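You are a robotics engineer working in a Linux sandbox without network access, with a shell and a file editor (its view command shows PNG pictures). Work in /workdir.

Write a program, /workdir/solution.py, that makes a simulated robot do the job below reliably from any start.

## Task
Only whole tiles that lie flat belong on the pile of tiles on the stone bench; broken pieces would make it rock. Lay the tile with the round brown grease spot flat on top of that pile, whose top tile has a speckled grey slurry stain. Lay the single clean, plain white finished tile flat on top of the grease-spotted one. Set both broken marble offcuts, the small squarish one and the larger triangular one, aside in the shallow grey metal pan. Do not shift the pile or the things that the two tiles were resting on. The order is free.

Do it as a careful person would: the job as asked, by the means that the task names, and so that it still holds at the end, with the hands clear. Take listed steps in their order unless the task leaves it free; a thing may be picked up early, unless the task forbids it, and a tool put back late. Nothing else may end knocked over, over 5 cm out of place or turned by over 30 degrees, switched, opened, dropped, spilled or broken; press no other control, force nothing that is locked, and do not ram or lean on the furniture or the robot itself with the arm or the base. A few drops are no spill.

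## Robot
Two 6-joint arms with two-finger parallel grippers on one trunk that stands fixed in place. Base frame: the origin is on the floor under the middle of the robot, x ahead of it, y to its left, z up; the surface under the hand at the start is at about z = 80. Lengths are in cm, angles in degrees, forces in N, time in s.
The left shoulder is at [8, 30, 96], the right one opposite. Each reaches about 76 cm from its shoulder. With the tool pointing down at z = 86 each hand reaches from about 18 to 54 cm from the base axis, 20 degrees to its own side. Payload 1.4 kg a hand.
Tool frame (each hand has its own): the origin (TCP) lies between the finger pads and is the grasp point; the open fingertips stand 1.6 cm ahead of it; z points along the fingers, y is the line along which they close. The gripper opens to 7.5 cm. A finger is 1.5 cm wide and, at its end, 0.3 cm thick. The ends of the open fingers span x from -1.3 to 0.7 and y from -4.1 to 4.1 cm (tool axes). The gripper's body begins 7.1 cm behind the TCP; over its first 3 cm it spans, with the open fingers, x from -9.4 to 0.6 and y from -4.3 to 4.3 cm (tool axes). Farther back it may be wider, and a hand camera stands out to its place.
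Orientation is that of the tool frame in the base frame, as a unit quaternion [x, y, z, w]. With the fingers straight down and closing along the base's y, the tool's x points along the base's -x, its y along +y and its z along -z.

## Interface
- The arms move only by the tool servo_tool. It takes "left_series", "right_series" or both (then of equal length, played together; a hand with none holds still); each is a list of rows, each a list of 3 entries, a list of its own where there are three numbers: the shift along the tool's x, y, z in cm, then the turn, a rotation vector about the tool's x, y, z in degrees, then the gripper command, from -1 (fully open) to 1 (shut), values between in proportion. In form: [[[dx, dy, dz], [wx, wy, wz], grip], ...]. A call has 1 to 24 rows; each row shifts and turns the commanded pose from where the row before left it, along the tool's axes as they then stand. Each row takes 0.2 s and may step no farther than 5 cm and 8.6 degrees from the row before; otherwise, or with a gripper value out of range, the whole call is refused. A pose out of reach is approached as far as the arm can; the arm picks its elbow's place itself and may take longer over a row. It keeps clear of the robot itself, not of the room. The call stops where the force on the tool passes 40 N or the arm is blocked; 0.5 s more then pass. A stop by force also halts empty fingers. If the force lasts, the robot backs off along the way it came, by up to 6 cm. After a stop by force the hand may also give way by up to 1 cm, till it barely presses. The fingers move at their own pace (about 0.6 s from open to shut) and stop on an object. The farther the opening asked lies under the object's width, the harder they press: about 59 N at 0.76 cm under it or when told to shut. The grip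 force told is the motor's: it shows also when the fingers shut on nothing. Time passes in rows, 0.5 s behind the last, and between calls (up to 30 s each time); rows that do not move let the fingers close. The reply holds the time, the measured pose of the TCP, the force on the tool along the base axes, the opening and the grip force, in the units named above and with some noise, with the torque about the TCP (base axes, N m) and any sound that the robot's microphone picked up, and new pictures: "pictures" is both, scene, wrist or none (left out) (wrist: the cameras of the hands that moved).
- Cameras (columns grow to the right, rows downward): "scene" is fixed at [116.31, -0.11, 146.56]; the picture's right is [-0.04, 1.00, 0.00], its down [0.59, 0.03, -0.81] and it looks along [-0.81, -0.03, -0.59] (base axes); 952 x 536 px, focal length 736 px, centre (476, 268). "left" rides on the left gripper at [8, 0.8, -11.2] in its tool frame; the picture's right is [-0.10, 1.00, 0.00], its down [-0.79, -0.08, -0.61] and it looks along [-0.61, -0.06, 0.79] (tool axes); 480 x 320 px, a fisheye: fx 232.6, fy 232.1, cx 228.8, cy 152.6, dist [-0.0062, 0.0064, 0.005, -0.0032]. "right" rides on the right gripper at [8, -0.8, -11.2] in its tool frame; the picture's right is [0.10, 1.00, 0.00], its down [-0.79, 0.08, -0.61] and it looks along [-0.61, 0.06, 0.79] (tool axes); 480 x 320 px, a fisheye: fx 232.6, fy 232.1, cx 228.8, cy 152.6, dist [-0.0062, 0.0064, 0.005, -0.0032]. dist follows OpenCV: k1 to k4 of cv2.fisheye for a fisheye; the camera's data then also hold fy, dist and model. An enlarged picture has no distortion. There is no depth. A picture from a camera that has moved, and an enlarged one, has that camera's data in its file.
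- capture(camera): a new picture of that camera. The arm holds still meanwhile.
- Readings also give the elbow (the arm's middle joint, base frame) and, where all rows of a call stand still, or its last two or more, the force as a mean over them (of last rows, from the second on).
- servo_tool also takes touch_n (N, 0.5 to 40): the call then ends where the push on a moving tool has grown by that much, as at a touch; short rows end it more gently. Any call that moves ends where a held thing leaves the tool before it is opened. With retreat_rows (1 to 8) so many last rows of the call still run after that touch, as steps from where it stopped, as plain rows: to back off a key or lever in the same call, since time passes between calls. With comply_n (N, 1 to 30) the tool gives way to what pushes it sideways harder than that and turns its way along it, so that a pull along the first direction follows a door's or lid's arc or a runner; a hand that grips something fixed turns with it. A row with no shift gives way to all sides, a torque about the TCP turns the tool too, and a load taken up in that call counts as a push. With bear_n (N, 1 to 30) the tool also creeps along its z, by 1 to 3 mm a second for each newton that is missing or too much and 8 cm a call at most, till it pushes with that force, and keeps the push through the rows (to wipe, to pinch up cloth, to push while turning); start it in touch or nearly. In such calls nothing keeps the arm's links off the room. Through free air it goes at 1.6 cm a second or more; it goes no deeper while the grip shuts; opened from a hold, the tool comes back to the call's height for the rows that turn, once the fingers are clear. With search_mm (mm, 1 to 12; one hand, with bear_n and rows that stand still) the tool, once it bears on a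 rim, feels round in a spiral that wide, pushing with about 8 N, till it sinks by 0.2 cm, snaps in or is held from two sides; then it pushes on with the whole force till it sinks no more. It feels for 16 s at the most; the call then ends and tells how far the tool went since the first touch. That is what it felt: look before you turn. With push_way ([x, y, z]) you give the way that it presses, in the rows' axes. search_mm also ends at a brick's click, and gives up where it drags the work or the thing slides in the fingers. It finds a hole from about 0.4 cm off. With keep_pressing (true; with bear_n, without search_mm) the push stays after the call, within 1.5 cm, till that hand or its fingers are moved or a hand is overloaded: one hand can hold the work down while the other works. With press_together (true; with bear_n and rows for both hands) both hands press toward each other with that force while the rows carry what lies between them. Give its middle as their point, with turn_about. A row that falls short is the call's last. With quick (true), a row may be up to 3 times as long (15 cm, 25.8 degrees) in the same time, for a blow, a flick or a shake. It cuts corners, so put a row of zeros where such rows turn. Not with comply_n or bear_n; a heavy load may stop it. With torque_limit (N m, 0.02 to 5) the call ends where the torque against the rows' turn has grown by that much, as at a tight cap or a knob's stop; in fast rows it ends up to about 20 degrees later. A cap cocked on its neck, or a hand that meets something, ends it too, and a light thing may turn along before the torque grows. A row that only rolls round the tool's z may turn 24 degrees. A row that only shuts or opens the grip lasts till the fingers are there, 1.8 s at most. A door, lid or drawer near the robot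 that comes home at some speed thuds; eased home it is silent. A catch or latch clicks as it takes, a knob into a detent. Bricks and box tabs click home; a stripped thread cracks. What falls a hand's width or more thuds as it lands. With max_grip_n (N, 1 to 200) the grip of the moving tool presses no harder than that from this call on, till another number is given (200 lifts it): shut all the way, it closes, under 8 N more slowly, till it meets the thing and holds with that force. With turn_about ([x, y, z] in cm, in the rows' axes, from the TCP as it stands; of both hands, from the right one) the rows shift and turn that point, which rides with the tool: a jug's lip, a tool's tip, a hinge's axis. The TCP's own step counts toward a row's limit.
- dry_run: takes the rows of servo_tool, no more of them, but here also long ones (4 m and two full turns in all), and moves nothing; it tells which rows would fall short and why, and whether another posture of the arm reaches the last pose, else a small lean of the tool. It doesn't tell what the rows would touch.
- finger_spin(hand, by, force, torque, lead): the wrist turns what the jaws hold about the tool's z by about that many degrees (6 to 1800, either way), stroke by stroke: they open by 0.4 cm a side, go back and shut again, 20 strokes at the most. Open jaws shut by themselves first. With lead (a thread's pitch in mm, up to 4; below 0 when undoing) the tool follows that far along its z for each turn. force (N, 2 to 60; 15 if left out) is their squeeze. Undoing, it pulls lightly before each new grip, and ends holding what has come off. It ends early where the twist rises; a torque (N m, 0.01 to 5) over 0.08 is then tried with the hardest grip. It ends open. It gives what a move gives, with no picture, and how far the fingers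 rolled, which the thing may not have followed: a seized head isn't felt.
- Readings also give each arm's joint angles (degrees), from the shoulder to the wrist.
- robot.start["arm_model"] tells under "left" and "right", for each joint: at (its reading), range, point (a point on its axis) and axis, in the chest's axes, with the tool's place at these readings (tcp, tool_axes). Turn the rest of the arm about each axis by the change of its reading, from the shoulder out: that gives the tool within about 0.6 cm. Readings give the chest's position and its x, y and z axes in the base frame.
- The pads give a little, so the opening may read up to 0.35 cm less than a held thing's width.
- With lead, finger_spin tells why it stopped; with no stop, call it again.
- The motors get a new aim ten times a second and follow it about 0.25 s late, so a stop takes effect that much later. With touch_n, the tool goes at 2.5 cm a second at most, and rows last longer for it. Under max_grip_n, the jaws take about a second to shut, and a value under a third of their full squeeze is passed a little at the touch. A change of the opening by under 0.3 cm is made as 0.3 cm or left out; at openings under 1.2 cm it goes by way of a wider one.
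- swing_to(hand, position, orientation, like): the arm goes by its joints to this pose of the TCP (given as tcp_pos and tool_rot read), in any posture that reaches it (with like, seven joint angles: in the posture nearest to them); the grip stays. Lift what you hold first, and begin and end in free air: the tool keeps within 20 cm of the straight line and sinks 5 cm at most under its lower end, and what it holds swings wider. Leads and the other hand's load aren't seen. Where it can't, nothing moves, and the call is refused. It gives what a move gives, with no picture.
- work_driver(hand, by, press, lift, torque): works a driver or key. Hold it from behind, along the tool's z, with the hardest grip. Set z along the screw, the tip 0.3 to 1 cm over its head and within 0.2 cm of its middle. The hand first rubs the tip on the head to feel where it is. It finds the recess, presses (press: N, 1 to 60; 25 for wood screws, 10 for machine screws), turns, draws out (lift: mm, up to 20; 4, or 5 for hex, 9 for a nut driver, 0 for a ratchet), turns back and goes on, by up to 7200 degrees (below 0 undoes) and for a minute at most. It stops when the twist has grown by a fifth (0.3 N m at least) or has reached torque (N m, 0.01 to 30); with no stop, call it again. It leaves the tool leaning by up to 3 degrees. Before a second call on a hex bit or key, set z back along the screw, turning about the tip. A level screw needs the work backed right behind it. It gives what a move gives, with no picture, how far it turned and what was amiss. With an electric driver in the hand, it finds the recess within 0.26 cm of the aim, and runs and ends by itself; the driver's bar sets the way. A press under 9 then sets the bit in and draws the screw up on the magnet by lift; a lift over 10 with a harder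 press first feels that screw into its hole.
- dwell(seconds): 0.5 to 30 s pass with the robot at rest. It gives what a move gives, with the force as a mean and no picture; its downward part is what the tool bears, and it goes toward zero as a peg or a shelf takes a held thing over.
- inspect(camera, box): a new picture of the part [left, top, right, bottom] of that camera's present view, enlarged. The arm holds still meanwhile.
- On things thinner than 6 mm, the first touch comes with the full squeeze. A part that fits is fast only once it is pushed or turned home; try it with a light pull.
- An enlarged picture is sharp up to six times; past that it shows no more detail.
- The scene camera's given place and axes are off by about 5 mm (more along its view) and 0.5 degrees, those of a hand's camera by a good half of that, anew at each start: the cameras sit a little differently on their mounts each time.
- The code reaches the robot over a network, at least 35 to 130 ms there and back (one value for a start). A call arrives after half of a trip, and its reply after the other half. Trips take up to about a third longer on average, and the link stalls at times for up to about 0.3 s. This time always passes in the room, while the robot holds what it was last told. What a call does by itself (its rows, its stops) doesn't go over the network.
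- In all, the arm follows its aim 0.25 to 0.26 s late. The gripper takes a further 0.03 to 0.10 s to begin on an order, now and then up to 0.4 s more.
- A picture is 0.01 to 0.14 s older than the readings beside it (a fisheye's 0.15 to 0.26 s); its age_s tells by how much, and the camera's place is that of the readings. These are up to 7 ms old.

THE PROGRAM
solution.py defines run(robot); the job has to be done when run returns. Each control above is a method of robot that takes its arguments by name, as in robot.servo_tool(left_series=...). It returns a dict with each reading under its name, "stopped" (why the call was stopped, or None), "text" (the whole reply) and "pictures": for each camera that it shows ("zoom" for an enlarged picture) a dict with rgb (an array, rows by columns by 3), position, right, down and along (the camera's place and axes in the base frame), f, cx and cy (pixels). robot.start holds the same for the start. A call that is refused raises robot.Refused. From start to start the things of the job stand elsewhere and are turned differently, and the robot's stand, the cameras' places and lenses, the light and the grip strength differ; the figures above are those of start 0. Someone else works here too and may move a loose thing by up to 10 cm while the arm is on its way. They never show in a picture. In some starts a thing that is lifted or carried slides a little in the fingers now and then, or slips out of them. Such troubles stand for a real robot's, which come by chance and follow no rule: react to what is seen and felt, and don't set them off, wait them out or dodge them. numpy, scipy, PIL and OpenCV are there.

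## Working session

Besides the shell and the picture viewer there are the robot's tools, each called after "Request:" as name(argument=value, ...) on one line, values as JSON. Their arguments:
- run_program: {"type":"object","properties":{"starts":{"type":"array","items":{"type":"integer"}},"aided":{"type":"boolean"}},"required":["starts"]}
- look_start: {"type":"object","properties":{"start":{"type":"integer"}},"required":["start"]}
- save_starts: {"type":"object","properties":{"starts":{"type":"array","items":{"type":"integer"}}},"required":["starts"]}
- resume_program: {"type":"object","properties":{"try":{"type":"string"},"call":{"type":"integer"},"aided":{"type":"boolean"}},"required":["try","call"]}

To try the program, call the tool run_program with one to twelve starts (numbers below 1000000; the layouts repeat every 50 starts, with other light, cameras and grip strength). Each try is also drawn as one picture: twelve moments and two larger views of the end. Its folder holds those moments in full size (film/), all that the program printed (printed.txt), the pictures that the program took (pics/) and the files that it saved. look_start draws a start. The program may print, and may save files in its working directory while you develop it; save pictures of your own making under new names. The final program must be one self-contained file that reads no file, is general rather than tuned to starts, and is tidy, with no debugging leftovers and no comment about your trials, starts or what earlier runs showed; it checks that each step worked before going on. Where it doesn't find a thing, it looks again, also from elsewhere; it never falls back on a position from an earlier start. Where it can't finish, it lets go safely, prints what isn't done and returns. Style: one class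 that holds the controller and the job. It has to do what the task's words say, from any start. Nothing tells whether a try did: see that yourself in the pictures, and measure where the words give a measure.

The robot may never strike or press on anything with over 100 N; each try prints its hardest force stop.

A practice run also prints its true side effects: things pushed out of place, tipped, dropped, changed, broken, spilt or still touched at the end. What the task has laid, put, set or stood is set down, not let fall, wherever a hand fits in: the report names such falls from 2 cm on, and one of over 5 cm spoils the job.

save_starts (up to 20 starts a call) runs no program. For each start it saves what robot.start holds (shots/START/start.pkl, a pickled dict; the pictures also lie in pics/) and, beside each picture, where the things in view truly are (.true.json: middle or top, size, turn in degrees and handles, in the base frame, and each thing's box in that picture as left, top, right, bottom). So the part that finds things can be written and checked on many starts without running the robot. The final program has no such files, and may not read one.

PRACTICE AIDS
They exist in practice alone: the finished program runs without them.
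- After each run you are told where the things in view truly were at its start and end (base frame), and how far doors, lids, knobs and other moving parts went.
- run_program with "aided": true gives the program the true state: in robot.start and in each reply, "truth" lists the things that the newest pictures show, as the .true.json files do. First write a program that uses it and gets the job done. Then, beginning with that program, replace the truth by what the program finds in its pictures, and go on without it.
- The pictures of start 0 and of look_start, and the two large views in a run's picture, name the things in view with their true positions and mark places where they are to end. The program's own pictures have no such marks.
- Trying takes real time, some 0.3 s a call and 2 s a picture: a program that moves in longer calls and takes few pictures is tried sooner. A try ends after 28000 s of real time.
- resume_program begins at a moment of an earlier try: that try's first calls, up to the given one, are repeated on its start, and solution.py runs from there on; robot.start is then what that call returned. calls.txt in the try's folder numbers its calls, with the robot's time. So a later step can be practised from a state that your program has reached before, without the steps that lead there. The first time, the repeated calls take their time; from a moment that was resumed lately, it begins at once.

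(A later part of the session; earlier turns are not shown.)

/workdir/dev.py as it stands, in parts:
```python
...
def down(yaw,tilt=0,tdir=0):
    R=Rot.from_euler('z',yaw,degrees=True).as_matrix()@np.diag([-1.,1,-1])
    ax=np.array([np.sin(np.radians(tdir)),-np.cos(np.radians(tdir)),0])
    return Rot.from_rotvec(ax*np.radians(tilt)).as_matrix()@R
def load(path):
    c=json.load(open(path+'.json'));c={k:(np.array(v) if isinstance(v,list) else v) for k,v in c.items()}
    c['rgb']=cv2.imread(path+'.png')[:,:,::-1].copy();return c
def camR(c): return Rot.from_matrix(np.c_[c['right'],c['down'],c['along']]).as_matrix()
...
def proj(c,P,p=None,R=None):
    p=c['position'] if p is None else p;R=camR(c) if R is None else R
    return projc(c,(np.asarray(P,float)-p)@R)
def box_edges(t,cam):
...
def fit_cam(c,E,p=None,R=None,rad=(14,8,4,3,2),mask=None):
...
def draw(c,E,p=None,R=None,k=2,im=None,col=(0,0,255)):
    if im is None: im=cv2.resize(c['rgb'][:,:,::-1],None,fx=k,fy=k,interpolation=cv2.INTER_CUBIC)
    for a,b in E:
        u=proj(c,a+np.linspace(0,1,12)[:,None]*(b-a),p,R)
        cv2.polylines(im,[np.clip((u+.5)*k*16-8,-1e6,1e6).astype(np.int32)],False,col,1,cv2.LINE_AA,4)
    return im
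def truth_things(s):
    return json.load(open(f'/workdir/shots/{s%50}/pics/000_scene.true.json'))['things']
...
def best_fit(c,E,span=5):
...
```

View /workdir/v/a.png

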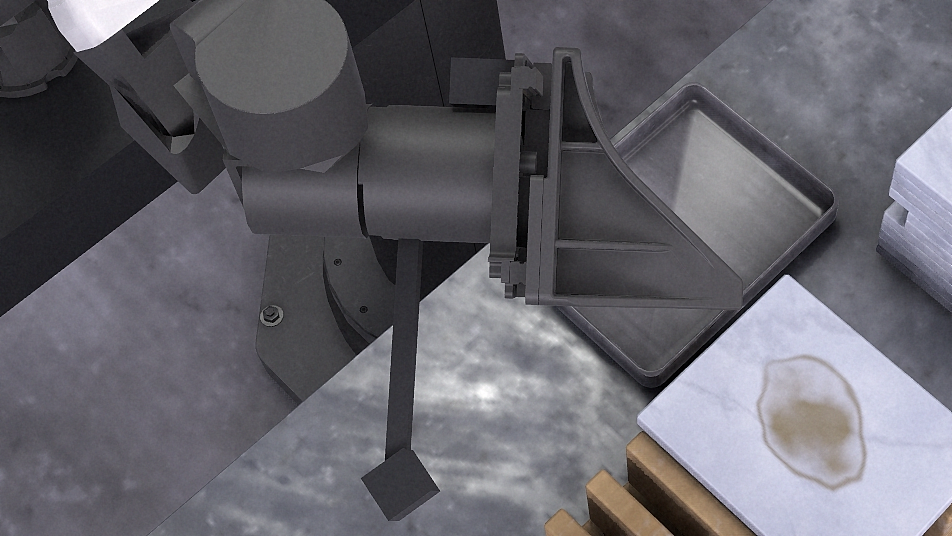

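```bash
cd /workdir; cat > ctl.py <<'E'
from dev import *
def rv(w): return Rot.from_rotvec(w).as_matrix()
def logr(R): return Rot.from_matrix(R).as_rotvec()
class K:
    def __init__(s,m,chest=(0,0,96)):
        keep=[0,1,3,4,5,6]
        s.at=np.array(m['at'])[keep]; s.rng=np.array(m['range'])[keep]
        s.pt=np.array(m['point'])[keep]+chest; s.ax=np.array(m['axis'])[keep]
        s.ax/=np.linalg.norm(s.ax,axis=1)[:,None]
        s.tcp=np.array(m['tcp'])+chest; s.R=Rot.from_matrix(np.array(m['tool_axes']).T).as_matrix()
        t=np.linalg.lstsq(np.c_[s.ax[4],-s.ax[5]],s.pt[5]-s.pt[4],rcond=None)[0]
        W=s.pt[4]+t[0]*s.ax[4];s.W0=W;s.wt=s.R.T@(W-s.tcp)
        s.L=np.linalg.norm(np.diff([s.pt[1],s.pt[2],s.pt[3],W],axis=0),axis=1)
        s.sh=np.linalg.norm((s.pt[1]-s.pt[0])[:2])
        s.sign=np.ones(6);s.sign[0]=np.sign(s.ax[0,2]);s.sign[4]=np.sign(s.ax[4]@np.cross(s.R[:,2],s.ax[1]));s.sign[5]=np.sign(s.ax[5]@s.R[:,2])
        s.f0=s.feat(s.tcp,s.R)
    def feat(s,p,R):
        W=p+R@s.wt-s.pt[0];psi=np.arctan2(W[...,1],W[...,0]);c,sn=np.cos(psi),np.sin(psi)
        e=np.stack([c,sn,0*c],-1);n=np.stack([-sn,c,0*c],-1);z=R[...,2]
        ze,zn=(z*e).sum(-1),(z*n).sum(-1)
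        ph=np.arctan2(ze,z[...,2]);ph=(ph+np.pi/2)%(2*np.pi)-np.pi/2
        r=np.hypot(W[...,0],W[...,1])-s.sh-s.L[2]*np.sin(ph);h=W[...,2]+s.pt[0,2]-s.pt[1,2]-s.L[2]*np.cos(ph)
        cb=(r*r+h*h-s.L[0]**2-s.L[1]**2)/(2*s.L[0]*s.L[1]);b=np.arccos(np.where(np.abs(cb)<1,cb,np.nan))
        a=np.arctan2(r,h)-np.arctan2(s.L[1]*np.sin(b),s.L[0]+s.L[1]*np.cos(b))
        roll=np.arctan2((R[...,0]*n).sum(-1),(R[...,1]*n).sum(-1))
        return np.degrees(np.stack([psi,a,b,ph-a-b,np.arcsin(np.clip(zn,-1,1)),roll],-1))
    def ik(s,p,R): return s.at+s.sign*(s.feat(np.asarray(p,float),R)-s.f0)
    def margin(s,q): return np.nan_to_num(np.minimum(q-s.rng[:,0],s.rng[:,1]-q).min(-1),nan=-99)
    def fk(s,q,full=False):
        q=np.asarray(q,float);sh=q.shape[:-1];q=q.reshape(-1,6);R=np.tile(np.eye(3),(len(q),1,1));t=np.zeros((len(q),3));pts=[];axs=[]
        for i in range(6):
            pts.append(R@s.pt[i]+t);axs.append(R@s.ax[i])
            Ri=rv(s.ax[i]*np.radians(q[:,i:i+1]-s.at[i]))
            t=t+np.einsum('nij,nj->ni',R,s.pt[i]-Ri@s.pt[i]);R=R@Ri
        o=((R@s.tcp+t).reshape(sh+(3,)),(R@s.R).reshape(sh+(3,3)))
        return o+(np.stack(pts,1).reshape(sh+(6,3)),np.stack(axs,1).reshape(sh+(6,3))) if full else o
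class C:
    def __init__(s,robot):
        s.robot=robot;s.r=robot.start;s.K={h:K(s.r['arm_model'][h]) for h in('left','right')} if 'arm_model' in s.r else {h:K(pickle.load(open('/workdir/shots/0/start.pkl','rb'))['arm_model'][h]) for h in('left','right')}
        s.cmd={h:s.pose(h) for h in s.K};s.grip={h:-1 for h in s.K}
    def pose(s,h): return np.array(s.r[h+'_tcp_pos']),Rot.from_quat(s.r[h+'_tool_rot']).as_matrix()
    def q(s,h): return np.array(s.r[h+'_joint angles'])[[0,1,3,4,5,6]]
    def follow(s,h,poses,grip=None,**kw):
        if grip is not None: s.grip[h]=grip
        for i in range(0,len(poses),24):
            rows=[];p0,R0=s.cmd[h]
            for p,R in poses[i:i+24]:
                rows.append([(R0.T@(p-p0)).tolist(),np.degrees(logr(R0.T@R)).tolist(),float(s.grip[h])]);p0,R0=p,R
            s.r=s.robot.servo_tool(**{h+'_series':rows},**kw);s.cmd[h]=(p0,R0)
            if s.r['stopped']: print('stopped',s.r['stopped']);s.cmd[h]=s.pose(h);return False
        return True
    def line(s,h,p,R=None,step=2.5,ang=6,**kw):
        p0,R0=s.cmd[h];R=R0 if R is None else R;p=np.array(p,float);w=logr(R0.T@R)
        n=int(max(np.linalg.norm(p-p0)/step,np.degrees(np.linalg.norm(w))/ang))+1
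        return s.follow(h,[(p0+(p-p0)*t,R0@rv(w*t)) for t in np.arange(1,n+1)/n],**kw)
    def joint(s,h,q1,step=3.5,**kw):
        k=s.K[h];q0=k.ik(*s.cmd[h]);t=np.linspace(0,1,200)[:,None];P,R=k.fk(q0+(q1-q0)*t)
        d=np.maximum(np.linalg.norm(np.diff(P,axis=0),axis=1)/step,np.degrees(np.linalg.norm(logr(R[:-1].transpose(0,2,1)@R[1:]),axis=1))/7.5)
        c=np.r_[0,np.cumsum(d)];n=int(c[-1])+1;t=np.interp(np.arange(1,n+1)/n*c[-1],c,t[:,0])[:,None]
        return s.follow(h,list(zip(*k.fk(q0+(q1-q0)*t))),**kw)
E
cat > solution.py <<'E'
import sys;sys.path.insert(0,'/workdir')
from ctl import *
PTS=np.array([[0,4,1.6],[0,-4,1.6],[-9.4,6,-6],[-9.4,-6,-6],[0,6,-6],[0,-6,-6],[9.5,0,-11],[-4,0,-20]])
def run(robot):
    c=C(robot);log=[];rng=np.random.default_rng(1)
    T=[np.array(t['centre']) for t in robot.start['truth'] if t['name'].endswith(' tile') and t['name']!='raw tile']
    for h in c.K: c.line(h,c.cmd[h][0]+[-3,0,0]);c.line(h,c.cmd[h][0]+[0,0,14],down(0,15))
    for h,sg in(('right',1),('left',-1)):
        k=c.K[h];home=k.ik(*c.cmd[h]);n=0
        cam=np.array([8,0,-11.2]);al=np.array([-.61,0,.79]);dn=np.array([-.79,0,-.61])
        while n<45:
            q=rng.uniform([0,-10,20,-85,35,-110],[60,70,150,85,145,110])
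            P,R=k.fk(np.linspace(k.ik(*c.cmd[h]),q,20));X=P[:,None]+PTS@R.transpose(0,2,1)
            Pr,Rr=k.fk(np.linspace(home,q,20));X=np.r_[X,Pr[:,None]+PTS@Rr.transpose(0,2,1)]
            if X[...,2].min()<97.5 or X[...,0].max()>66 or X[...,0].min()<22 or (X[...,1]*sg).max()>16 or P[-1,2]>118: continue
            v=[R[-1].T@(t-P[-1])-cam for t in T];v=np.array([x/np.linalg.norm(x) for x in v])
            if (((v@al>.68)&(v@dn<.1)&(v@dn>-.5)).sum()<2): continue
            c.joint(h,q);c.r=robot.dwell(seconds=.5);r=robot.capture(camera=h);n+=1
            log.append((h,r['pictures'][h],{a:v for a,v in c.r.items() if a.startswith(h)},c.cmd[h]))
        c.joint(h,home)
    pickle.dump(log,open('log.pkl','wb'))
E
python3 -c "
from ctl import *
st=pickle.load(open('shots/0/start.pkl','rb'))
for h in('left','right'):
    k=K(st['arm_model'][h]);q=np.random.uniform([0,-10,20,-85,35,-110],[60,70,150,85,145,110],(1000,6))
    print(k.L,k.wt,k.sign,np.nanpercentile(np.abs(k.ik(*k.fk(q))-q),80,axis=0))
"
```

```text
[26.39800561 25.22416698  7.39526822] [-4.40315965e+00  4.71612419e-03 -1.66308308e+01] [-1.  1.  1.  1.  1. -1.] [0.00944161 0.01958192 0.02581431 0.02216477 0.00429158 0.01212022]
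[26.3992784  25.22279921  7.39663513] [-4.39792876e+00  5.13416259e-03 -1.66352417e+01] [ 1.  1.  1.  1. -1.  1.] [0.00387089 0.01194556 0.01543675 0.0104498  0.00322939 0.0039049 ]
```

Request:
run_program(starts=[0,5,3], aided=true)

```text
start 0: the simulator could not run this start; take another

start 5: the program ran to its end; ended at 339 s after 277 calls; force stops 0; side effects: none; picture: runs/005_start5/film.png
truly, at the start (base frame, cm): grease-spotted tile middle [58.5, -10.2, 87.5], turned 90.0 degrees; slurry-stained tile middle [59.0, 10.0, 90.5], turned 90.0 degrees; finished tile middle [56.4, 32.5, 93.0], turned 90.0 degrees; marble offcut middle [41.1, 16.8, 80.5], turned -154.0 degrees; settling pan middle [42.0, -4.0, 81.1], turned 180.0 degrees; marble offcut middle [43.2, -29.8, 80.5], turned 39.0 degrees; spare polishing wheel middle [56.5, 32.9, 86.2], turned 90.0 degrees; drying rack middle [59.0, -15.0, 83.5], turned 90.0 degrees; raw tile middle [59.0, 10.0, 88.5], turned 90.0 degrees; raw tile middle [59.0, 10.0, 89.5], turned 90.0 degrees; raw tile middle [59.0, 10.0, 87.5], turned 90.0 degrees; raw tile middle [59.0, 10.0, 84.5], turned 90.0 degrees; raw tile middle [59.0, 10.0, 83.5], turned 90.0 degrees; raw tile middle [59.0, 10.0, 82.5], turned 90.0 degrees; raw tile middle [59.0, 10.0, 81.5], turned 90.0 degrees; raw tile middle [60.5, 10.0, 86.5], turned 90.0 degrees
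truly, at the end (base frame, cm): grease-spotted tile middle [58.5, -10.2, 87.5], turned 90.0 degrees; slurry-stained tile middle [59.0, 10.0, 90.5], turned 90.0 degrees; finished tile middle [56.4, 32.5, 93.0], turned 90.0 degrees; marble offcut middle [41.1, 16.8, 80.5], turned -154.0 degrees; settling pan middle [42.0, -4.0, 81.1], turned 180.0 degrees; marble offcut middle [43.2, -29.8, 80.5], turned 39.0 degrees; spare polishing wheel middle [56.5, 32.9, 86.2], turned 90.0 degrees; raw tile middle [59.0, 10.0, 89.5], turned 90.0 degrees; drying rack middle [59.0, -15.0, 83.5], turned 90.0 degrees; raw tile middle [59.0, 10.0, 88.5], turned 90.0 degrees; raw tile middle [59.0, 10.0, 87.5], turned 90.0 degrees; raw tile middle [60.5, 10.0, 86.5], turned 90.0 degrees; raw tile middle [59.0, 10.0, 84.5], turned 90.0 degrees; raw tile middle [60.5, 10.0, 85.5], turned 90.0 degrees; raw tile middle [59.0, 10.0, 83.5], turned 90.0 degrees; raw tile middle [59.0, 10.0, 82.5], turned 90.0 degrees

start 3: the simulator could not run this start; take another
```

```bash
cd /workdir; ls runs; ls runs/005_start*/ | head -30; for d in runs/005_start*; do echo $d; wc -l $d/calls.txt; cat $d/printed.txt | head -5; done; free -m; df -h . | tail -1
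cat > t4.py <<'E'
from ctl import *
import sys
np.set_printoptions(precision=2,suppress=True,linewidth=170)
def gmask(log,h):
    S=np.array([c['rgb'].mean(2) for hh,c,_,_ in log if hh==h]);m=np.percentile(S,90,axis=0)>115
    return cv2.erode(m.astype(np.uint8),np.ones((7,7)))>0
for run in sys.argv[1:]:
  s=int(run.split('start')[1]);log=pickle.load(open(f'runs/{run}/log.pkl','rb'))
  T=[t for t in truth_things(s) if t['name'].endswith(' tile') and t['name']!='raw tile']
  st=pickle.load(open(f'shots/{s%50}/start.pkl','rb'));out={}
  for hand in('right','left'):
    k=K(st['arm_model'][hand]);D=[];M=gmask(log,hand)
    for h,c,r,cmd in log:
      if h!=hand:continue
      E=sum([box_edges(t,c['position']) for t in T],[])
      p,R,n,m=best_fit(c,E);p,R,n,m=fit_cam(c,E,p,R,rad=(3,2,2),mask=M)
      dR=R@camR(c).T;tcp=np.array(r[h+'_tcp_pos']);dt=p+dR@(tcp-c['position'])-tcp
      Rt=Rot.from_quat(r[h+'_tool_rot']).as_matrix();q=k.ik(tcp,Rt)
      D.append(dict(q=q,qc=k.ik(*cmd),dt=dt,dR=dR,n=n,m=m,tcp=tcp,Rt=Rt,p=p,R=R))
    out[hand]=D;print(hand,[(int(d['n']),int(d['m']),round(float(np.linalg.norm(d['dt'])),1)) for d in D])
  pickle.dump(out,open(f'runs/{run}/fits.pkl','wb'))
E
time python3 t4.py 005_start5
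```

```text
003_start0
004_start0
004_start50
005_start0
005_start3
005_start5
runs/005_start0/:
pics
printed.txt
solution.py

runs/005_start3/:
pics
printed.txt
solution.py

runs/005_start5/:
calls.txt
film
film.png
log.pkl
pics
printed.txt
solution.py
runs/005_start0
runs/005_start3
runs/005_start5
277 runs/005_start5/calls.txt
               total        used        free      shared  buff/cache   available
Mem:            3984         205        3876          13          50        3779
Swap:              0           0           0
/dev/vda        252G  1.7G   80G   3% /
right [(166, 193, 2.1), (103, 132, 2.6), (171, 183, 2.0), (129, 151, 1.8), (207, 240, 2.3), (199, 234, 1.4), (126, 132, 2.4), (157, 182, 1.9), (159, 179, 1.1), (117, 141, 1.9), (132, 149, 1.5), (137, 157, 1.8), (116, 141, 0.9), (127, 141, 2.4), (104, 121, 1.0), (122, 156, 0.5), (168, 195, 1.6), (107, 110, 1.8), (110, 131, 1.9), (137, 171, 1.3), (196, 240, 1.9), (137, 180, 2.0), (158, 186, 1.4), (154, 164, 0.8), (120, 144, 3.1), (98, 98, 1.0), (124, 140, 1.7), (194, 220, 2.4), (203, 240, 2.3), (106, 133, 2.9), (126, 156, 1.8), (162, 205, 2.3), (191, 230, 0.9), (138, 158, 1.2), (127, 141, 1.8), (111, 142, 2.2), (125, 134, 2.3), (147, 186, 2.2), (195, 208, 0.8), (188, 212, 0.8), (124, 140, 1.6), (155, 180, 2.3), (131, 138, 2.4), (129, 153, 1.9), (190, 207, 1.6)]
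left [(87, 103, 6.7), (133, 194, 1.8), (151, 202, 1.7), (119, 150, 3.0), (108, 128, 1.7), (155, 229, 1.6), (129, 144, 2.3), (140, 198, 0.8), (161, 230, 2.3), (129, 161, 2.9), (135, 189, 2.0), (111, 166, 2.2), (107, 131, 3.4), (117, 142, 2.6), (146, 188, 2.3), (127, 217, 1.2), (101, 116, 7.8), (99, 125, 2.7), (115, 158, 0.9), (110, 135, 2.3), (165, 168, 0.8), (109, 140, 1.6), (142, 161, 1.2), (133, 180, 2.5), (153, 197, 1.2), (127, 148, 1.8), (109, 114, 0.8), (92, 145, 2.2), (147, 211, 1.9), (90, 123, 7.6), (96, 126, 3.1), (141, 192, 2.5), (92, 118, 5.6), (89, 101, 1.2), (130, 150, 1.7), (161, 218, 2.2), (128, 159, 1.6), (166, 200, 1.1), (112, 144, 3.3), (206, 241, 1.0), (137, 198, 0.5), (89, 112, 1.8), (136, 188, 1.7), (169, 214, 3.1), (149, 214, 1.4)]wc: runs/005_start0/calls.txt: No such file or directory
wc: runs/005_start3/calls.txt: No such file or directory

real	0m44.709s
user	0m43.683s
sys	0m0.512s
```

```bash
cd /workdir; ls -l --time-style=full-iso runs/005_start0/pics | tail -2; ls runs/005_start0/pics | grep -c right.png;  ls runs/005_start0/pics | grep -c left.png
python3 -c "
from ctl import *
PTS=np.array([[0,4,1.6],[-9.4,6,-6],[9.5,0,-11],[-4,0,-20]])
for x in (30.5,39.6): print(x,(np.array([x-3,30,102.5])+PTS@down(0,15).T)[:,0].min())"
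cat > t5.py <<'E'
from ctl import *
import sys
from PIL import Image
np.set_printoptions(precision=2,suppress=True,linewidth=170)
try:
    import matplotlib;matplotlib.use('Agg');import matplotlib.pyplot as plt
except Exception as e: print(e);plt=None
run=sys.argv[1];s=int(run.split('start')[1]);st=pickle.load(open(f'shots/{s%50}/start.pkl','rb'));F=pickle.load(open(f'runs/{run}/fits.pkl','rb'))
def torque(k,q):
    p,R,pt,ax=k.fk(q,True);W=p+R@k.wt
    com=[None,(pt[1]+pt[2])/2,(pt[2]+pt[3])/2,(pt[3]+W)/2,W,p+R@np.array([-4.4,0,-8.5])];m=[0,1.47,.98,.47,.4,.7]
    return np.array([sum(ax[j]@np.cross((com[i]-pt[j])/100,[0,0,-9.81*m[i]]) for i in range(max(j,1),6)) for j in range(6)])
for h in F:
    k=K(st['arm_model'][h]);D=[d for d in F[h] if np.linalg.norm(d['dt'])<3.6]
    q=np.array([d['q'] for d in D]);tau=np.array([torque(k,x) for x in q]);dt=np.array([d['dt'] for d in D]);dR=np.array([d['dR'] for d in D])
    lag=np.array([d['qc'] for d in D])-q
    p0,R0=k.fk(q)
    def fit(feats,name,extra=False):
        n=len(feats)
        def f(x):
            dq=sum(x[6*i:6*i+6]*feats[i] for i in range(n));y=x[6*n:]
            p1,R1=k.fk(q+dq);p1=p1+R1@y[:3]+y[3:6]*extra;R1=rv(np.radians(y[9:12])*extra)@R1@rv(np.radians(y[6:9]))
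            return np.r_[np.c_[p1-p0-dt,.3*np.degrees(logr(R1@R0.transpose(0,2,1)@dR.transpose(0,2,1)))].ravel(),x[:6*n]*.01,y[:3]*.3,y[3:6]*.02,y[6:9]*.3,y[9:]*.02]
        o=least_squares(f,np.zeros(6*n+12),loss='soft_l1',f_scale=.2);r=o.fun[:6*len(q)].reshape(-1,6)/[1,1,1,.3,.3,.3]
        print(h,name,'medabs',np.median(np.abs(r),0));print(o.x.reshape(-1,6))
    one=np.ones_like(q)
    fit([one],'off');fit([one,tau],'off+tau');fit([one,tau,np.tanh(tau/.05)],'off+tau+sign');fit([one,tau,(q-q.mean(0))/57],'off+tau+gain');fit([one,tau,lag],'off+tau+lag');fit([one,tau],'off+tau+base',True)
E
python3 t5.py 005_start5
```

```text
-rw-r--r-- 1 agent agent    276 1970-01-01 00:00:00.000000000 +0000 168_right.json
-rw-r--r-- 1 agent agent 206602 1970-01-01 00:00:00.000000000 +0000 168_right.png
46
1
30.5 15.476695154126123
39.6 24.576695154126124
No module named 'matplotlib'
right off medabs [0.49 0.41 0.36 0.75 0.57 0.62]
[[ 2.46 -2.03  2.81 -1.36  3.77 -1.54]
 [ 0.05  0.45 -0.25  0.    0.    0.  ]
 [-0.32 -0.56 -0.03  0.    0.    0.  ]]
right off+tau medabs [0.55 0.44 0.43 0.93 0.7  0.64]
[[ 2.31 -3.4   4.03 -1.32  3.55 -1.66]
 [ 0.    0.12 -0.2   0.31  1.56  0.52]
 [ 0.01  0.56 -0.04 -0.   -0.   -0.  ]
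 [-0.28 -0.52 -0.03  0.    0.    0.  ]]
right off+tau+sign medabs [0.49 0.43 0.43 0.9  0.7  0.73]
[[ 2.35 -1.66  2.11 -0.7   3.53 -1.66]
 [-0.    0.11 -0.24  0.45 -0.1   0.46]
 [ 0.   -1.66  2.11 -0.73  0.4  10.08]
 [ 0.01  0.53 -0.05 -0.   -0.    0.  ]
 [-0.25 -0.56 -0.03  0.    0.    0.  ]]
right off+tau+gain medabs [0.38 0.31 0.38 0.52 0.64 0.84]
[[  2.16 -19.19  20.14  -3.22   3.42  -1.86]
 [ -0.     1.9   -2.8    2.03  -3.71   0.42]
 [  2.47 -13.     0.55  -0.31  -1.46   0.24]
 [ -0.17   0.5    0.38   0.    -0.    -0.  ]
 [ -0.07  -0.31  -0.03   0.     0.     0.  ]]
right off+tau+lag medabs [0.51 0.38 0.44 0.86 0.63 0.7 ]
[[ 2.43 -3.92  4.42 -1.44  3.61 -1.71]
 [ 0.    0.14 -0.19  0.27  1.93  0.56]
 [ 1.33 -0.03 -0.15 -0.25  0.88 -0.09]
 [-0.1   0.51  0.07  0.    0.    0.  ]
 [-0.39 -0.48 -0.03  0.    0.    0.  ]]
right off+tau+base medabs [0.36 0.14 0.32 0.22 0.52 0.29]
[[-0.2   0.86 -0.2  -0.18  1.17 -1.88]
 [-0.   -0.02 -0.14  1.11  1.42 -0.59]
 [-0.32  0.22  0.31 -2.18  0.65  0.25]
 [-0.46 -0.05 -0.02 -0.67 -2.55  0.41]]
left off medabs [0.63 0.56 0.55 0.73 1.04 0.45]
[[ 2.04 -3.58  5.81 -4.95  1.45 -0.51]
 [ 0.53 -0.02 -0.62 -0.    0.   -0.  ]
 [-0.09 -0.06  0.    0.    0.    0.  ]]
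left off+tau medabs [0.55 0.57 0.38 0.76 1.19 0.44]
[[ 2.12 -6.2  10.17 -5.16  1.53 -0.47]
 [ 0.    0.28 -0.71  0.34  1.34 -0.28]
 [ 0.51  0.01 -0.36 -0.    0.    0.  ]
 [-0.12  0.07 -0.    0.    0.    0.  ]]
left off+tau+sign medabs [0.55 0.59 0.37 0.74 1.18 0.4 ]
[[ 2.12 -3.09  5.04 -2.57  1.55 -0.45]
 [ 0.    0.28 -0.7   0.31  1.91 -0.28]
 [-0.   -3.09  5.04 -2.56 -0.13 -5.59]
 [ 0.51  0.01 -0.37  0.   -0.   -0.  ]
 [-0.11  0.06 -0.    0.    0.    0.  ]]
left off+tau+gain medabs [0.45 0.42 0.45 0.72 1.15 0.5 ]
[[  2.15 -22.72  24.39  -6.68   1.59  -0.61]
 [  0.     2.36  -2.94   0.57   0.61  -0.13]
 [  2.14 -17.82  -1.59  -1.89   0.75  -0.12]
 [  0.36  -0.03  -0.45  -0.     0.    -0.  ]
 [ -0.     0.05   0.     0.     0.     0.  ]]
left off+tau+lag medabs [0.58 0.56 0.36 0.8  1.16 0.53]
[[ 2.17 -6.34 10.23 -5.27  1.55 -0.41]
 [ 0.    0.31 -0.73  0.4   0.64 -0.27]
 [ 0.33 -0.1   0.11  0.09 -0.65 -0.41]
 [ 0.55  0.02 -0.39 -0.    0.   -0.  ]
 [-0.11  0.09 -0.    0.    0.    0.  ]]
left off+tau+base medabs [0.38 0.25 0.33 0.39 0.67 0.38]
[[ 0.22  1.46 -1.98 -1.64 -0.35 -2.68]
 [ 0.   -0.04 -0.11  0.92  1.1  -0.29]
 [ 0.29  0.03  0.26 -2.52  0.03 -0.6 ]
 [ 0.18 -0.01  0.   -0.22 -1.47  1.22]]
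```

```bash
cd /workdir; cat > t6.py <<'E'
from ctl import *
import sys
np.set_printoptions(precision=2,suppress=True,linewidth=170)
run=sys.argv[1];s=int(run.split('start')[1]);st=pickle.load(open(f'shots/{s%50}/start.pkl','rb'));F=pickle.load(open(f'runs/{run}/fits.pkl','rb'))
def torque(k,q):
    p,R,pt,ax=k.fk(q,True);W=p+R@k.wt
    com=[None,(pt[1]+pt[2])/2,(pt[2]+pt[3])/2,(pt[3]+W)/2,W,p+R@np.array([-4.4,0,-8.5])];m=[0,1.47,.98,.47,.4,.7]
    return np.array([sum(ax[j]@np.cross((com[i]-pt[j])/100,[0,0,-9.81*m[i]]) for i in range(max(j,1),6)) for j in range(6)])
for h in F:
    k=K(st['arm_model'][h]);D=[d for d in F[h] if np.linalg.norm(d['dt'])<3.6]
    q=np.array([d['q'] for d in D]);tau=np.array([torque(k,x) for x in q]);dt=np.array([d['dt'] for d in D]);w=np.degrees(logr(np.array([d['dR'] for d in D])))
    p,R,pt,ax=k.fk(q,True);N=len(q);Y=np.c_[dt,w]
    J=np.concatenate([np.cross(ax,p[:,None]-pt)*np.pi/180,ax],-1)
    I=np.eye(3);Z=np.zeros((N,3,3));Rt=R.transpose(0,2,1)
    B={'off':J,'tau':J*tau[...,None],'gain':J*((q-q.mean(0))/57)[...,None],
       'sin':np.concatenate([J*np.sin(np.radians(q))[...,None],J*np.cos(np.radians(q))[...,None]],1),
       'sin2':np.concatenate([J*np.sin(2*np.radians(q))[...,None],J*np.cos(2*np.radians(q))[...,None]],1),
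       'bt':np.concatenate([Z+I,Z],-1),'br':np.concatenate([np.cross(I,(p-pt[:,0])[:,None])*np.pi/180,Z+I],-1),
       'tt':np.concatenate([Rt,Z],-1),'tr':np.concatenate([Z,Rt],-1),
       'len':np.concatenate([np.diff(np.concatenate([pt[:,1:4],(p+R@k.wt)[:,None]],1),axis=1)/25,Z],-1)}
    Wt=np.array([1,1,1,.35,.35,.35])
    def fit(names,show=False):
        A=np.concatenate([B[n] for n in names],1).transpose(0,2,1)*Wt[:,None];y=Y*Wt;res=[]
        def sol(A,y):
            A=A.reshape(-1,A.shape[-1]);y=y.ravel();ww=np.ones(len(y))
            for _ in range(8):
                x=np.linalg.solve((A.T*ww)@A+.003*np.eye(A.shape[1]),(A.T*ww)@y);ww=1/(1+((A@x-y)/.3)**2)
            return x
        for i in range(N): x=sol(np.delete(A,i,0),np.delete(y,i,0));res.append((A[i]@x-y[i])/Wt)
        print(h,'+'.join(names).ljust(32),np.median(np.abs(res),0))
        if show:
            x=sol(A,y);i=0
            for n in names: print('      ',n,x[i:i+B[n].shape[1]]);i+=B[n].shape[1]
    print(h,'mean',Y.mean(0),'sd',Y.std(0))
    for n in (['bt','br'],['bt','br','tt','tr'],['off','bt','br','tt'],['off','len','tt'],['off','tau','len','tt'],['off','sin','tt'],['off','sin','sin2','tt'],['off','tau','bt','br','tt'],['off','gain','bt','br','tt'],['off','tau','gain','len','bt','br','tt','tr']): fit(n,len(n)>6 or n==['off','tau','bt','br','tt'])
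E
timeout 300 python3 t6.py 005_start5
```

```text
right mean [-1.53  0.57 -0.08 -2.45 -3.07  0.72] sd [0.64 0.32 0.58 0.6  1.31 0.79]
right bt+br                            [0.43 0.24 0.34 0.45 1.13 0.56]
right bt+br+tt+tr                      [0.46 0.14 0.3  0.19 0.82 0.33]
right off+bt+br+tt                     [0.41 0.13 0.28 0.23 0.83 0.27]
right off+len+tt                       [0.43 0.25 0.43 0.73 0.83 0.62]
right off+tau+len+tt                   [0.3  0.33 0.49 0.55 0.55 0.79]
right off+sin+tt                       [0.6  0.33 0.45 0.44 0.75 0.78]
right off+sin+sin2+tt                  [0.58 0.31 0.45 0.45 0.82 0.76]
right off+tau+bt+br+tt                 [0.46 0.11 0.32 0.22 0.57 0.25]
       off [-0.03  0.75 -0.03 -0.92  0.67 -1.99]
       tau [ 0.    0.07 -0.16  1.82  1.27 -0.03]
       bt [-1.49 -0.01 -0.95]
       br [-0.58 -2.89 -0.03]
       tt [-0.47  0.44  0.46]
right off+gain+bt+br+tt                [0.4  0.08 0.3  0.28 0.68 0.34]
right off+tau+gain+len+bt+br+tt+tr     [0.37 0.2  0.34 0.32 0.42 0.45]
       off [-0.03  1.2   2.15 -0.12  0.84 -0.93]
       tau [ 0.   -0.11 -0.38  1.4   1.59  0.  ]
       gain [-1.02  1.99  0.34 -0.58  0.1  -0.38]
       len [0.45 0.91 4.36]
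       bt [-2.06 -0.34 -0.95]
       br [-0.58 -3.22 -0.03]
       tt [-0.12  0.42  0.24]
       tr [-0.41 -0.14 -0.97]
left mean [-1.6  -0.53 -0.1   0.05 -3.7  -1.08] sd [0.67 0.49 0.79 0.87 1.55 0.86]
left bt+br                            [0.48 0.41 0.52 0.43 1.32 0.45]
left bt+br+tt+tr                      [0.41 0.36 0.55 0.42 0.82 0.4 ]
left off+bt+br+tt                     [0.46 0.26 0.29 0.36 1.15 0.36]
left off+len+tt                       [0.5  0.5  0.47 0.65 1.08 0.44]
left off+tau+len+tt                   [0.47 0.5  0.42 0.67 1.15 0.46]
left off+sin+tt                       [0.62 0.46 0.53 0.81 1.4  0.69]
left off+sin+sin2+tt                  [0.65 0.44 0.51 0.89 1.35 0.7 ]
left off+tau+bt+br+tt                 [0.44 0.26 0.3  0.29 1.01 0.35]
       off [-0.18  2.37 -1.84 -1.8  -0.92 -1.54]
       tau [ 0.    0.02 -0.07  0.96  1.75 -0.01]
       bt [-1.81 -0.14 -1.52]
       br [ 0.19 -3.2   0.18]
       tt [0.43 0.2  0.27]
left off+gain+bt+br+tt                [0.5  0.26 0.33 0.35 0.88 0.37]
left off+tau+gain+len+bt+br+tt+tr     [0.48 0.23 0.23 0.35 0.78 0.4 ]
       off [-0.2   1.07 -0.72 -2.54 -0.65 -0.71]
       tau [ 0.    0.31 -0.35  1.45  1.54  0.  ]
       gain [-0.29 -1.7   1.28  0.96 -0.14 -0.44]
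       len [-0.1  -0.66  1.77]
       bt [-1.69 -0.22 -0.73]
       br [ 0.28 -3.48  0.2 ]
       tt [0.42 0.24 0.06]
       tr [ 0.62 -0.1   0.69]
```

```bash
cd /workdir; cat > t7.py <<'E'
from ctl import *
run='005_start5';log=pickle.load(open(f'runs/{run}/log.pkl','rb'));F=pickle.load(open(f'runs/{run}/fits.pkl','rb'))
T=[t for t in truth_things(5) if t['name'].endswith(' tile') and t['name']!='raw tile']
ims=[]
for i in (4,20):
    c=log[i][1];d=F['right'][i];E=sum([box_edges(t,c['position']) for t in T],[])
    ims.append(draw(c,E,d['p'],d['R'],k=3)[:560,:1440])
cv2.imwrite('v/a.png',np.vstack(ims))
E
python3 t7.py
```

```text
(no output)
```

View /workdir/v/a.png

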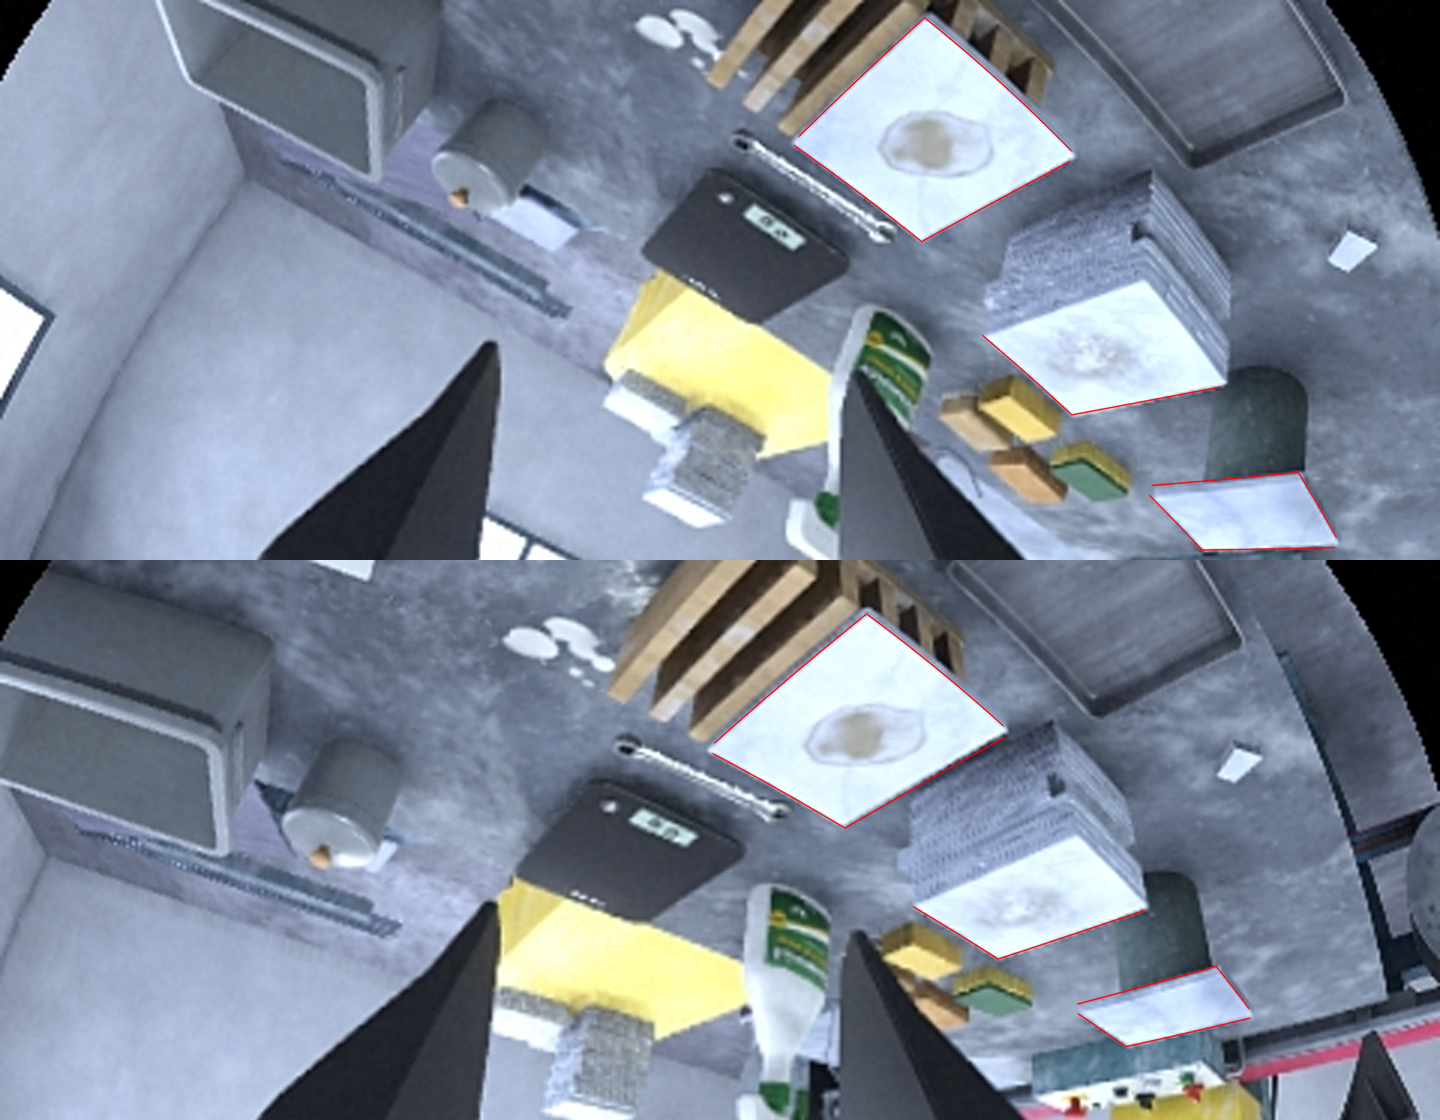

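```bash
cd /workdir; cat >> dev.py <<'E'
def tile_samples(t,cam,n=24):
    sx,sy,sz=np.array(t['size'])/2;R=Rot.from_euler('z',t['yaw'],degrees=True).as_matrix();c=np.array(t['centre'])
    C=[c+R@np.array([a*sx,b*sy,sz]) for a,b in((1,1),(-1,1),(-1,-1),(1,-1))];P=[];D=[];S=[]
    for i in range(4):
        a,b=C[i],C[(i+1)%4];d=(b-a)/np.linalg.norm(b-a);o=np.cross(d,[0,0,1])
        P.append(a+np.linspace(.06,.94,n)[:,None]*(b-a));D.append(np.tile(d,(n,1)));S.append(np.full(n,((cam-a)@o>0) and not t['name'].startswith('slurry')))
    return np.concatenate(P),np.concatenate(D),np.concatenate(S)
def fit2(c,T,p,R,rad=(8,5,3,2,2),mask=None):
    g=gaussian_filter(c['rgb'].astype(float).mean(2),.6);H,W=g.shape
    P,D,S=map(np.concatenate,zip(*[tile_samples(t,p) for t in T]));O=np.cross(D,[0,0,1])
    v=lambda X:map_coordinates(g,[X[...,1],X[...,0]],order=1,mode='nearest')
    for r in rad:
        u=proj(c,P,p,R);t=proj(c,P+.01*D,p,R)-u;n=np.c_[-t[:,1],t[:,0]];n/=np.linalg.norm(n,axis=1)[:,None]
        n*=np.sign(((proj(c,P+.01*O,p,R)-u)*n).sum(1))[:,None];dl=((proj(c,P-[0,0,1],p,R)-u)*n).sum(1)
        s=np.arange(-r,r+.01,.2);X=u[:,None]+s[None,:,None]*n[:,None];h=.7*n[:,None]
        a=v(X-h);G=np.maximum(a-v(X+h),0)*(a>130);X2=X+(dl[:,None]*n)[:,None];G2=np.maximum(v(X2-h)-v(X2+h),0)*S[:,None]
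        Sc=(np.sqrt(G)+np.sqrt(G2)) if r>2 else G+G2
        k=Sc.argmax(1);w=(G+G2)[np.arange(len(k)),k];ok=(w>10)&(u[:,0]>3)&(u[:,0]<W-3)&(u[:,1]>3)&(u[:,1]<H-3)
        if mask is not None: ok&=mask[np.clip(u[:,1].astype(int),0,H-1),np.clip(u[:,0].astype(int),0,W-1)]
        q=u+s[k][:,None]*n
        f=lambda x:((proj(c,P[ok],p+x[:3],Rot.from_rotvec(x[3:]/20).as_matrix()@R)-q[ok])*n[ok]).sum(1)
        o=least_squares(f,np.zeros(6),loss='cauchy',f_scale=max(.4,r/5));x=o.x
        p=p+x[:3];R=Rot.from_rotvec(x[3:]/20).as_matrix()@R
    return p,R,(np.abs(o.fun)<.5).sum(),ok.sum()
E
sed -i 's/p,R,n,m=best_fit(c,E);p,R,n,m=fit_cam(c,E,p,R,rad=(3,2,2),mask=M)/p,R,n,m=best_fit(c,E);p,R,n,m=max([fit2(c,T,p,R,mask=M),fit2(c,T,c["position"],camR(c),rad=(20,14,8,5,3,2,2),mask=M)],key=lambda f:f[2])/' t4.py
timeout 400 python3 t4.py 005_start5; timeout 300 python3 t6.py 005_start5
```

```text
right [(223, 236, 0.8), (155, 182, 0.3), (180, 192, 0.9), (177, 199, 0.9), (261, 288, 1.0), (265, 283, 0.6), (131, 163, 1.0), (165, 181, 0.8), (175, 199, 1.1), (162, 185, 0.9), (195, 199, 0.9), (206, 209, 0.7), (131, 151, 0.9), (164, 186, 0.7), (148, 164, 0.8), (160, 189, 0.5), (229, 247, 0.4), (157, 159, 0.8), (144, 149, 0.7), (202, 226, 0.6), (245, 288, 0.8), (194, 223, 0.6), (217, 235, 0.5), (177, 180, 0.8), (155, 160, 0.5), (118, 121, 0.9), (171, 180, 0.8), (244, 267, 1.3), (276, 288, 0.7), (180, 186, 0.5), (156, 185, 0.9), (202, 224, 0.8), (269, 277, 0.9), (186, 207, 0.7), (170, 183, 0.7), (170, 188, 0.8), (146, 164, 0.9), (192, 229, 0.6), (224, 238, 0.8), (218, 239, 0.8), (176, 191, 0.4), (211, 228, 0.6), (146, 157, 0.8), (157, 190, 1.2), (227, 256, 0.7)]
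left [(140, 144, 1.1), (187, 224, 0.6), (238, 251, 0.4), (147, 153, 1.0), (163, 170, 0.9), (244, 281, 0.6), (167, 171, 1.2), (197, 224, 0.7), (217, 236, 1.1), (197, 209, 1.2), (232, 256, 0.9), (199, 214, 0.6), (146, 149, 0.8), (156, 163, 1.0), (203, 214, 1.0), (183, 243, 0.6), (151, 159, 0.9), (143, 145, 1.1), (160, 181, 0.9), (164, 167, 1.2), (212, 215, 0.8), (170, 187, 0.9), (204, 209, 1.0), (183, 197, 0.9), (232, 247, 0.8), (190, 196, 1.3), (136, 140, 0.7), (185, 191, 0.8), (237, 258, 1.3), (146, 155, 0.8), (169, 178, 1.0), (195, 213, 0.9), (155, 161, 1.0), (124, 132, 0.8), (169, 175, 1.4), (201, 242, 1.4), (203, 206, 1.2), (242, 253, 0.9), (141, 162, 1.0), (247, 262, 0.9), (147, 234, 0.6), (149, 156, 1.1), (212, 235, 0.7), (208, 237, 0.8), (181, 216, 0.8)]
right mean [-0.35  0.49  0.09 -2.14 -1.71  1.29] sd [0.29 0.22 0.33 0.64 0.97 0.63]
right bt+br                            [0.22 0.16 0.26 0.5  0.79 0.49]
right bt+br+tt+tr                      [0.11 0.13 0.1  0.12 0.36 0.17]
right off+bt+br+tt                     [0.12 0.12 0.1  0.18 0.32 0.16]
right off+len+tt                       [0.17 0.11 0.15 0.22 0.35 0.3 ]
right off+tau+len+tt                   [0.18 0.13 0.15 0.22 0.27 0.33]
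right off+sin+tt                       [0.19 0.1  0.15 0.24 0.37 0.32]
right off+sin+sin2+tt                  [0.17 0.09 0.16 0.25 0.34 0.28]
right off+tau+bt+br+tt                 [0.14 0.12 0.09 0.15 0.3  0.2 ]
       off [ 0.14 -0.07 -0.81  0.02  0.68 -2.35]
       tau [0.   0.04 0.07 0.6  0.51 0.01]
       bt [-0.21  0.11 -0.17]
       br [-0.5  -0.7   0.14]
       tt [-0.4   0.27  0.03]
right off+gain+bt+br+tt                [0.12 0.11 0.1  0.15 0.27 0.19]
right off+tau+gain+len+bt+br+tt+tr     [0.11 0.1  0.09 0.11 0.21 0.2 ]
       off [ 0.16 -0.36 -0.75  0.15  0.94 -1.14]
       tau [ 0.    0.28 -0.15  0.3   0.67  0.02]
       gain [-0.48 -2.1   0.56  0.27 -0.16 -0.07]
       len [ 0.1  -0.46 -0.43]
       bt [-0.19  0.11 -0.12]
       br [-0.32 -1.14  0.16]
       tt [-0.42  0.22 -0.02]
       tr [-0.44 -0.12 -1.16]
left mean [-0.68 -0.42  0.29 -0.32 -2.11 -1.34] sd [0.18 0.22 0.32 0.41 0.78 0.24]
left bt+br                            [0.09 0.24 0.26 0.32 0.55 0.24]
left bt+br+tt+tr                      [0.1  0.19 0.25 0.34 0.33 0.18]
left off+bt+br+tt                     [0.06 0.1  0.08 0.17 0.12 0.13]
left off+len+tt                       [0.12 0.24 0.18 0.26 0.16 0.22]
left off+tau+len+tt                   [0.11 0.28 0.11 0.27 0.22 0.17]
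left off+sin+tt                       [0.13 0.21 0.19 0.28 0.28 0.28]
left off+sin+sin2+tt                  [0.12 0.2  0.19 0.29 0.29 0.31]
left off+tau+bt+br+tt                 [0.06 0.1  0.09 0.13 0.1  0.16]
       off [-0.16  0.54 -1.01 -1.72 -1.   -1.44]
       tau [ 0.    0.03  0.02  0.35  0.88 -0.01]
       bt [-1.14  0.02 -0.36]
       br [ 0.3  -0.99  0.16]
       tt [ 0.12 -0.05  0.11]
left off+gain+bt+br+tt                [0.08 0.09 0.09 0.11 0.09 0.11]
left off+tau+gain+len+bt+br+tt+tr     [0.06 0.09 0.08 0.11 0.1  0.13]
       off [-0.14  0.92  0.56 -1.89 -0.94 -0.71]
       tau [ 0.    0.06 -0.32  0.56  0.34  0.  ]
       gain [-0.35  0.26  0.66 -0.09 -0.38 -0.14]
       len [-0.25 -0.01  0.01]
       bt [-1.2   0.04 -0.08]
       br [ 0.17 -1.24  0.14]
       tt [0.13 0.01 0.12]
       tr [0.11 0.04 0.71]
```

```bash
cd /workdir; cat > t8.py <<'E'
from ctl import *
np.set_printoptions(precision=2,suppress=True,linewidth=170)
acc={};seen=set()
for s in range(40):
    st=pickle.load(open(f'shots/{s}/start.pkl','rb'))
    for h in('left','right'):
        c=st['pictures'][h];p=np.array(st[h+'_tcp_pos']);R=Rot.from_quat(st[h+'_tool_rot']).as_matrix()
        if s<5: print(s,h,R.T@(c['position']-p),R.T@c['along'],c['f'],c['cx'],c['cy'],c['rgb'].shape,st[h+'_width'])
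        seen.add((h,)+tuple((R.T@(c['position']-p)).round(0))+(c['f'],))
        y,z=np.meshgrid(np.arange(-8,8,.025),np.arange(3,-9,-.025));u=proj(c,p+np.stack([0*y+.6,y,z],-1)@R.T)
        acc.setdefault(h,[]).append(cv2.remap(c['rgb'],u[...,0].astype('f4'),u[...,1].astype('f4'),cv2.INTER_LINEAR))
print(seen)
o=[]
for h in acc:
    im=np.clip(np.median(acc[h],0)*1.8,0,255).astype(np.uint8)[:,:,::-1].copy()
    for a in range(0,640,40):
        for b in range(0,480,40): cv2.circle(im,(a,b),1,(0,0,255) if (a==320 or b==120) else (0,255,0),-1)
    o.append(im)
row2=[]
for s in (19,32,37,38):
    st=pickle.load(open(f'shots/{s}/start.pkl','rb'));c=st['pictures']['scene'];T=truth_things(s)
    t=[t for t in T if t['name']=='marble offcut' and (t['size'][0]>5)==(s<35)][0]
    R=Rot.from_euler('z',t['yaw'],degrees=True).as_matrix();k=.04 if s<35 else .02
    x,y=np.meshgrid((np.arange(320)-160)*k,-(np.arange(320)-160)*k);u=proj(c,np.array(t['centre'])+np.stack([x,y,0*x+.5],-1)@R.T)
    row2.append(cv2.remap(c['rgb'],u[...,0].astype('f4'),u[...,1].astype('f4'),cv2.INTER_CUBIC)[:,:,::-1])
cv2.imwrite('v/a.png',np.vstack([np.hstack(o),np.hstack(row2)]))
E
timeout 200 python3 t8.py
```

```text
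0 left [  8.06   0.74 -11.28] [-0.61 -0.06  0.79] 232.6 228.8 152.6 (320, 480, 3) 7.49
0 right [  8.04  -0.77 -11.2 ] [-0.61  0.06  0.79] 232.6 228.8 152.6 (320, 480, 3) 7.49
1 left [  7.99   0.81 -11.26] [-0.61 -0.06  0.79] 232.6 228.8 152.6 (320, 480, 3) 7.5
1 right [  7.96  -0.81 -11.2 ] [-0.61  0.06  0.79] 232.6 228.8 152.6 (320, 480, 3) 7.5
2 left [  8.05   0.75 -11.22] [-0.61 -0.06  0.79] 232.6 228.8 152.6 (320, 480, 3) 7.51
2 right [  8.02  -0.77 -11.2 ] [-0.61  0.06  0.79] 232.6 228.8 152.6 (320, 480, 3) 7.51
3 left [  7.97   0.8  -11.25] [-0.61 -0.06  0.79] 232.6 228.8 152.6 (320, 480, 3) 7.51
3 right [  8.04  -0.84 -11.22] [-0.61  0.06  0.79] 232.6 228.8 152.6 (320, 480, 3) 7.51
4 left [  8.03   0.8  -11.26] [-0.61 -0.06  0.79] 232.6 228.8 152.6 (320, 480, 3) 7.49
4 right [  7.97  -0.78 -11.19] [-0.61  0.06  0.79] 232.6 228.8 152.6 (320, 480, 3) 7.49
{('right', np.float64(8.0), np.float64(-1.0), np.float64(-11.0), 232.6), ('left', np.float64(8.0), np.float64(1.0), np.float64(-11.0), 232.6)}
```

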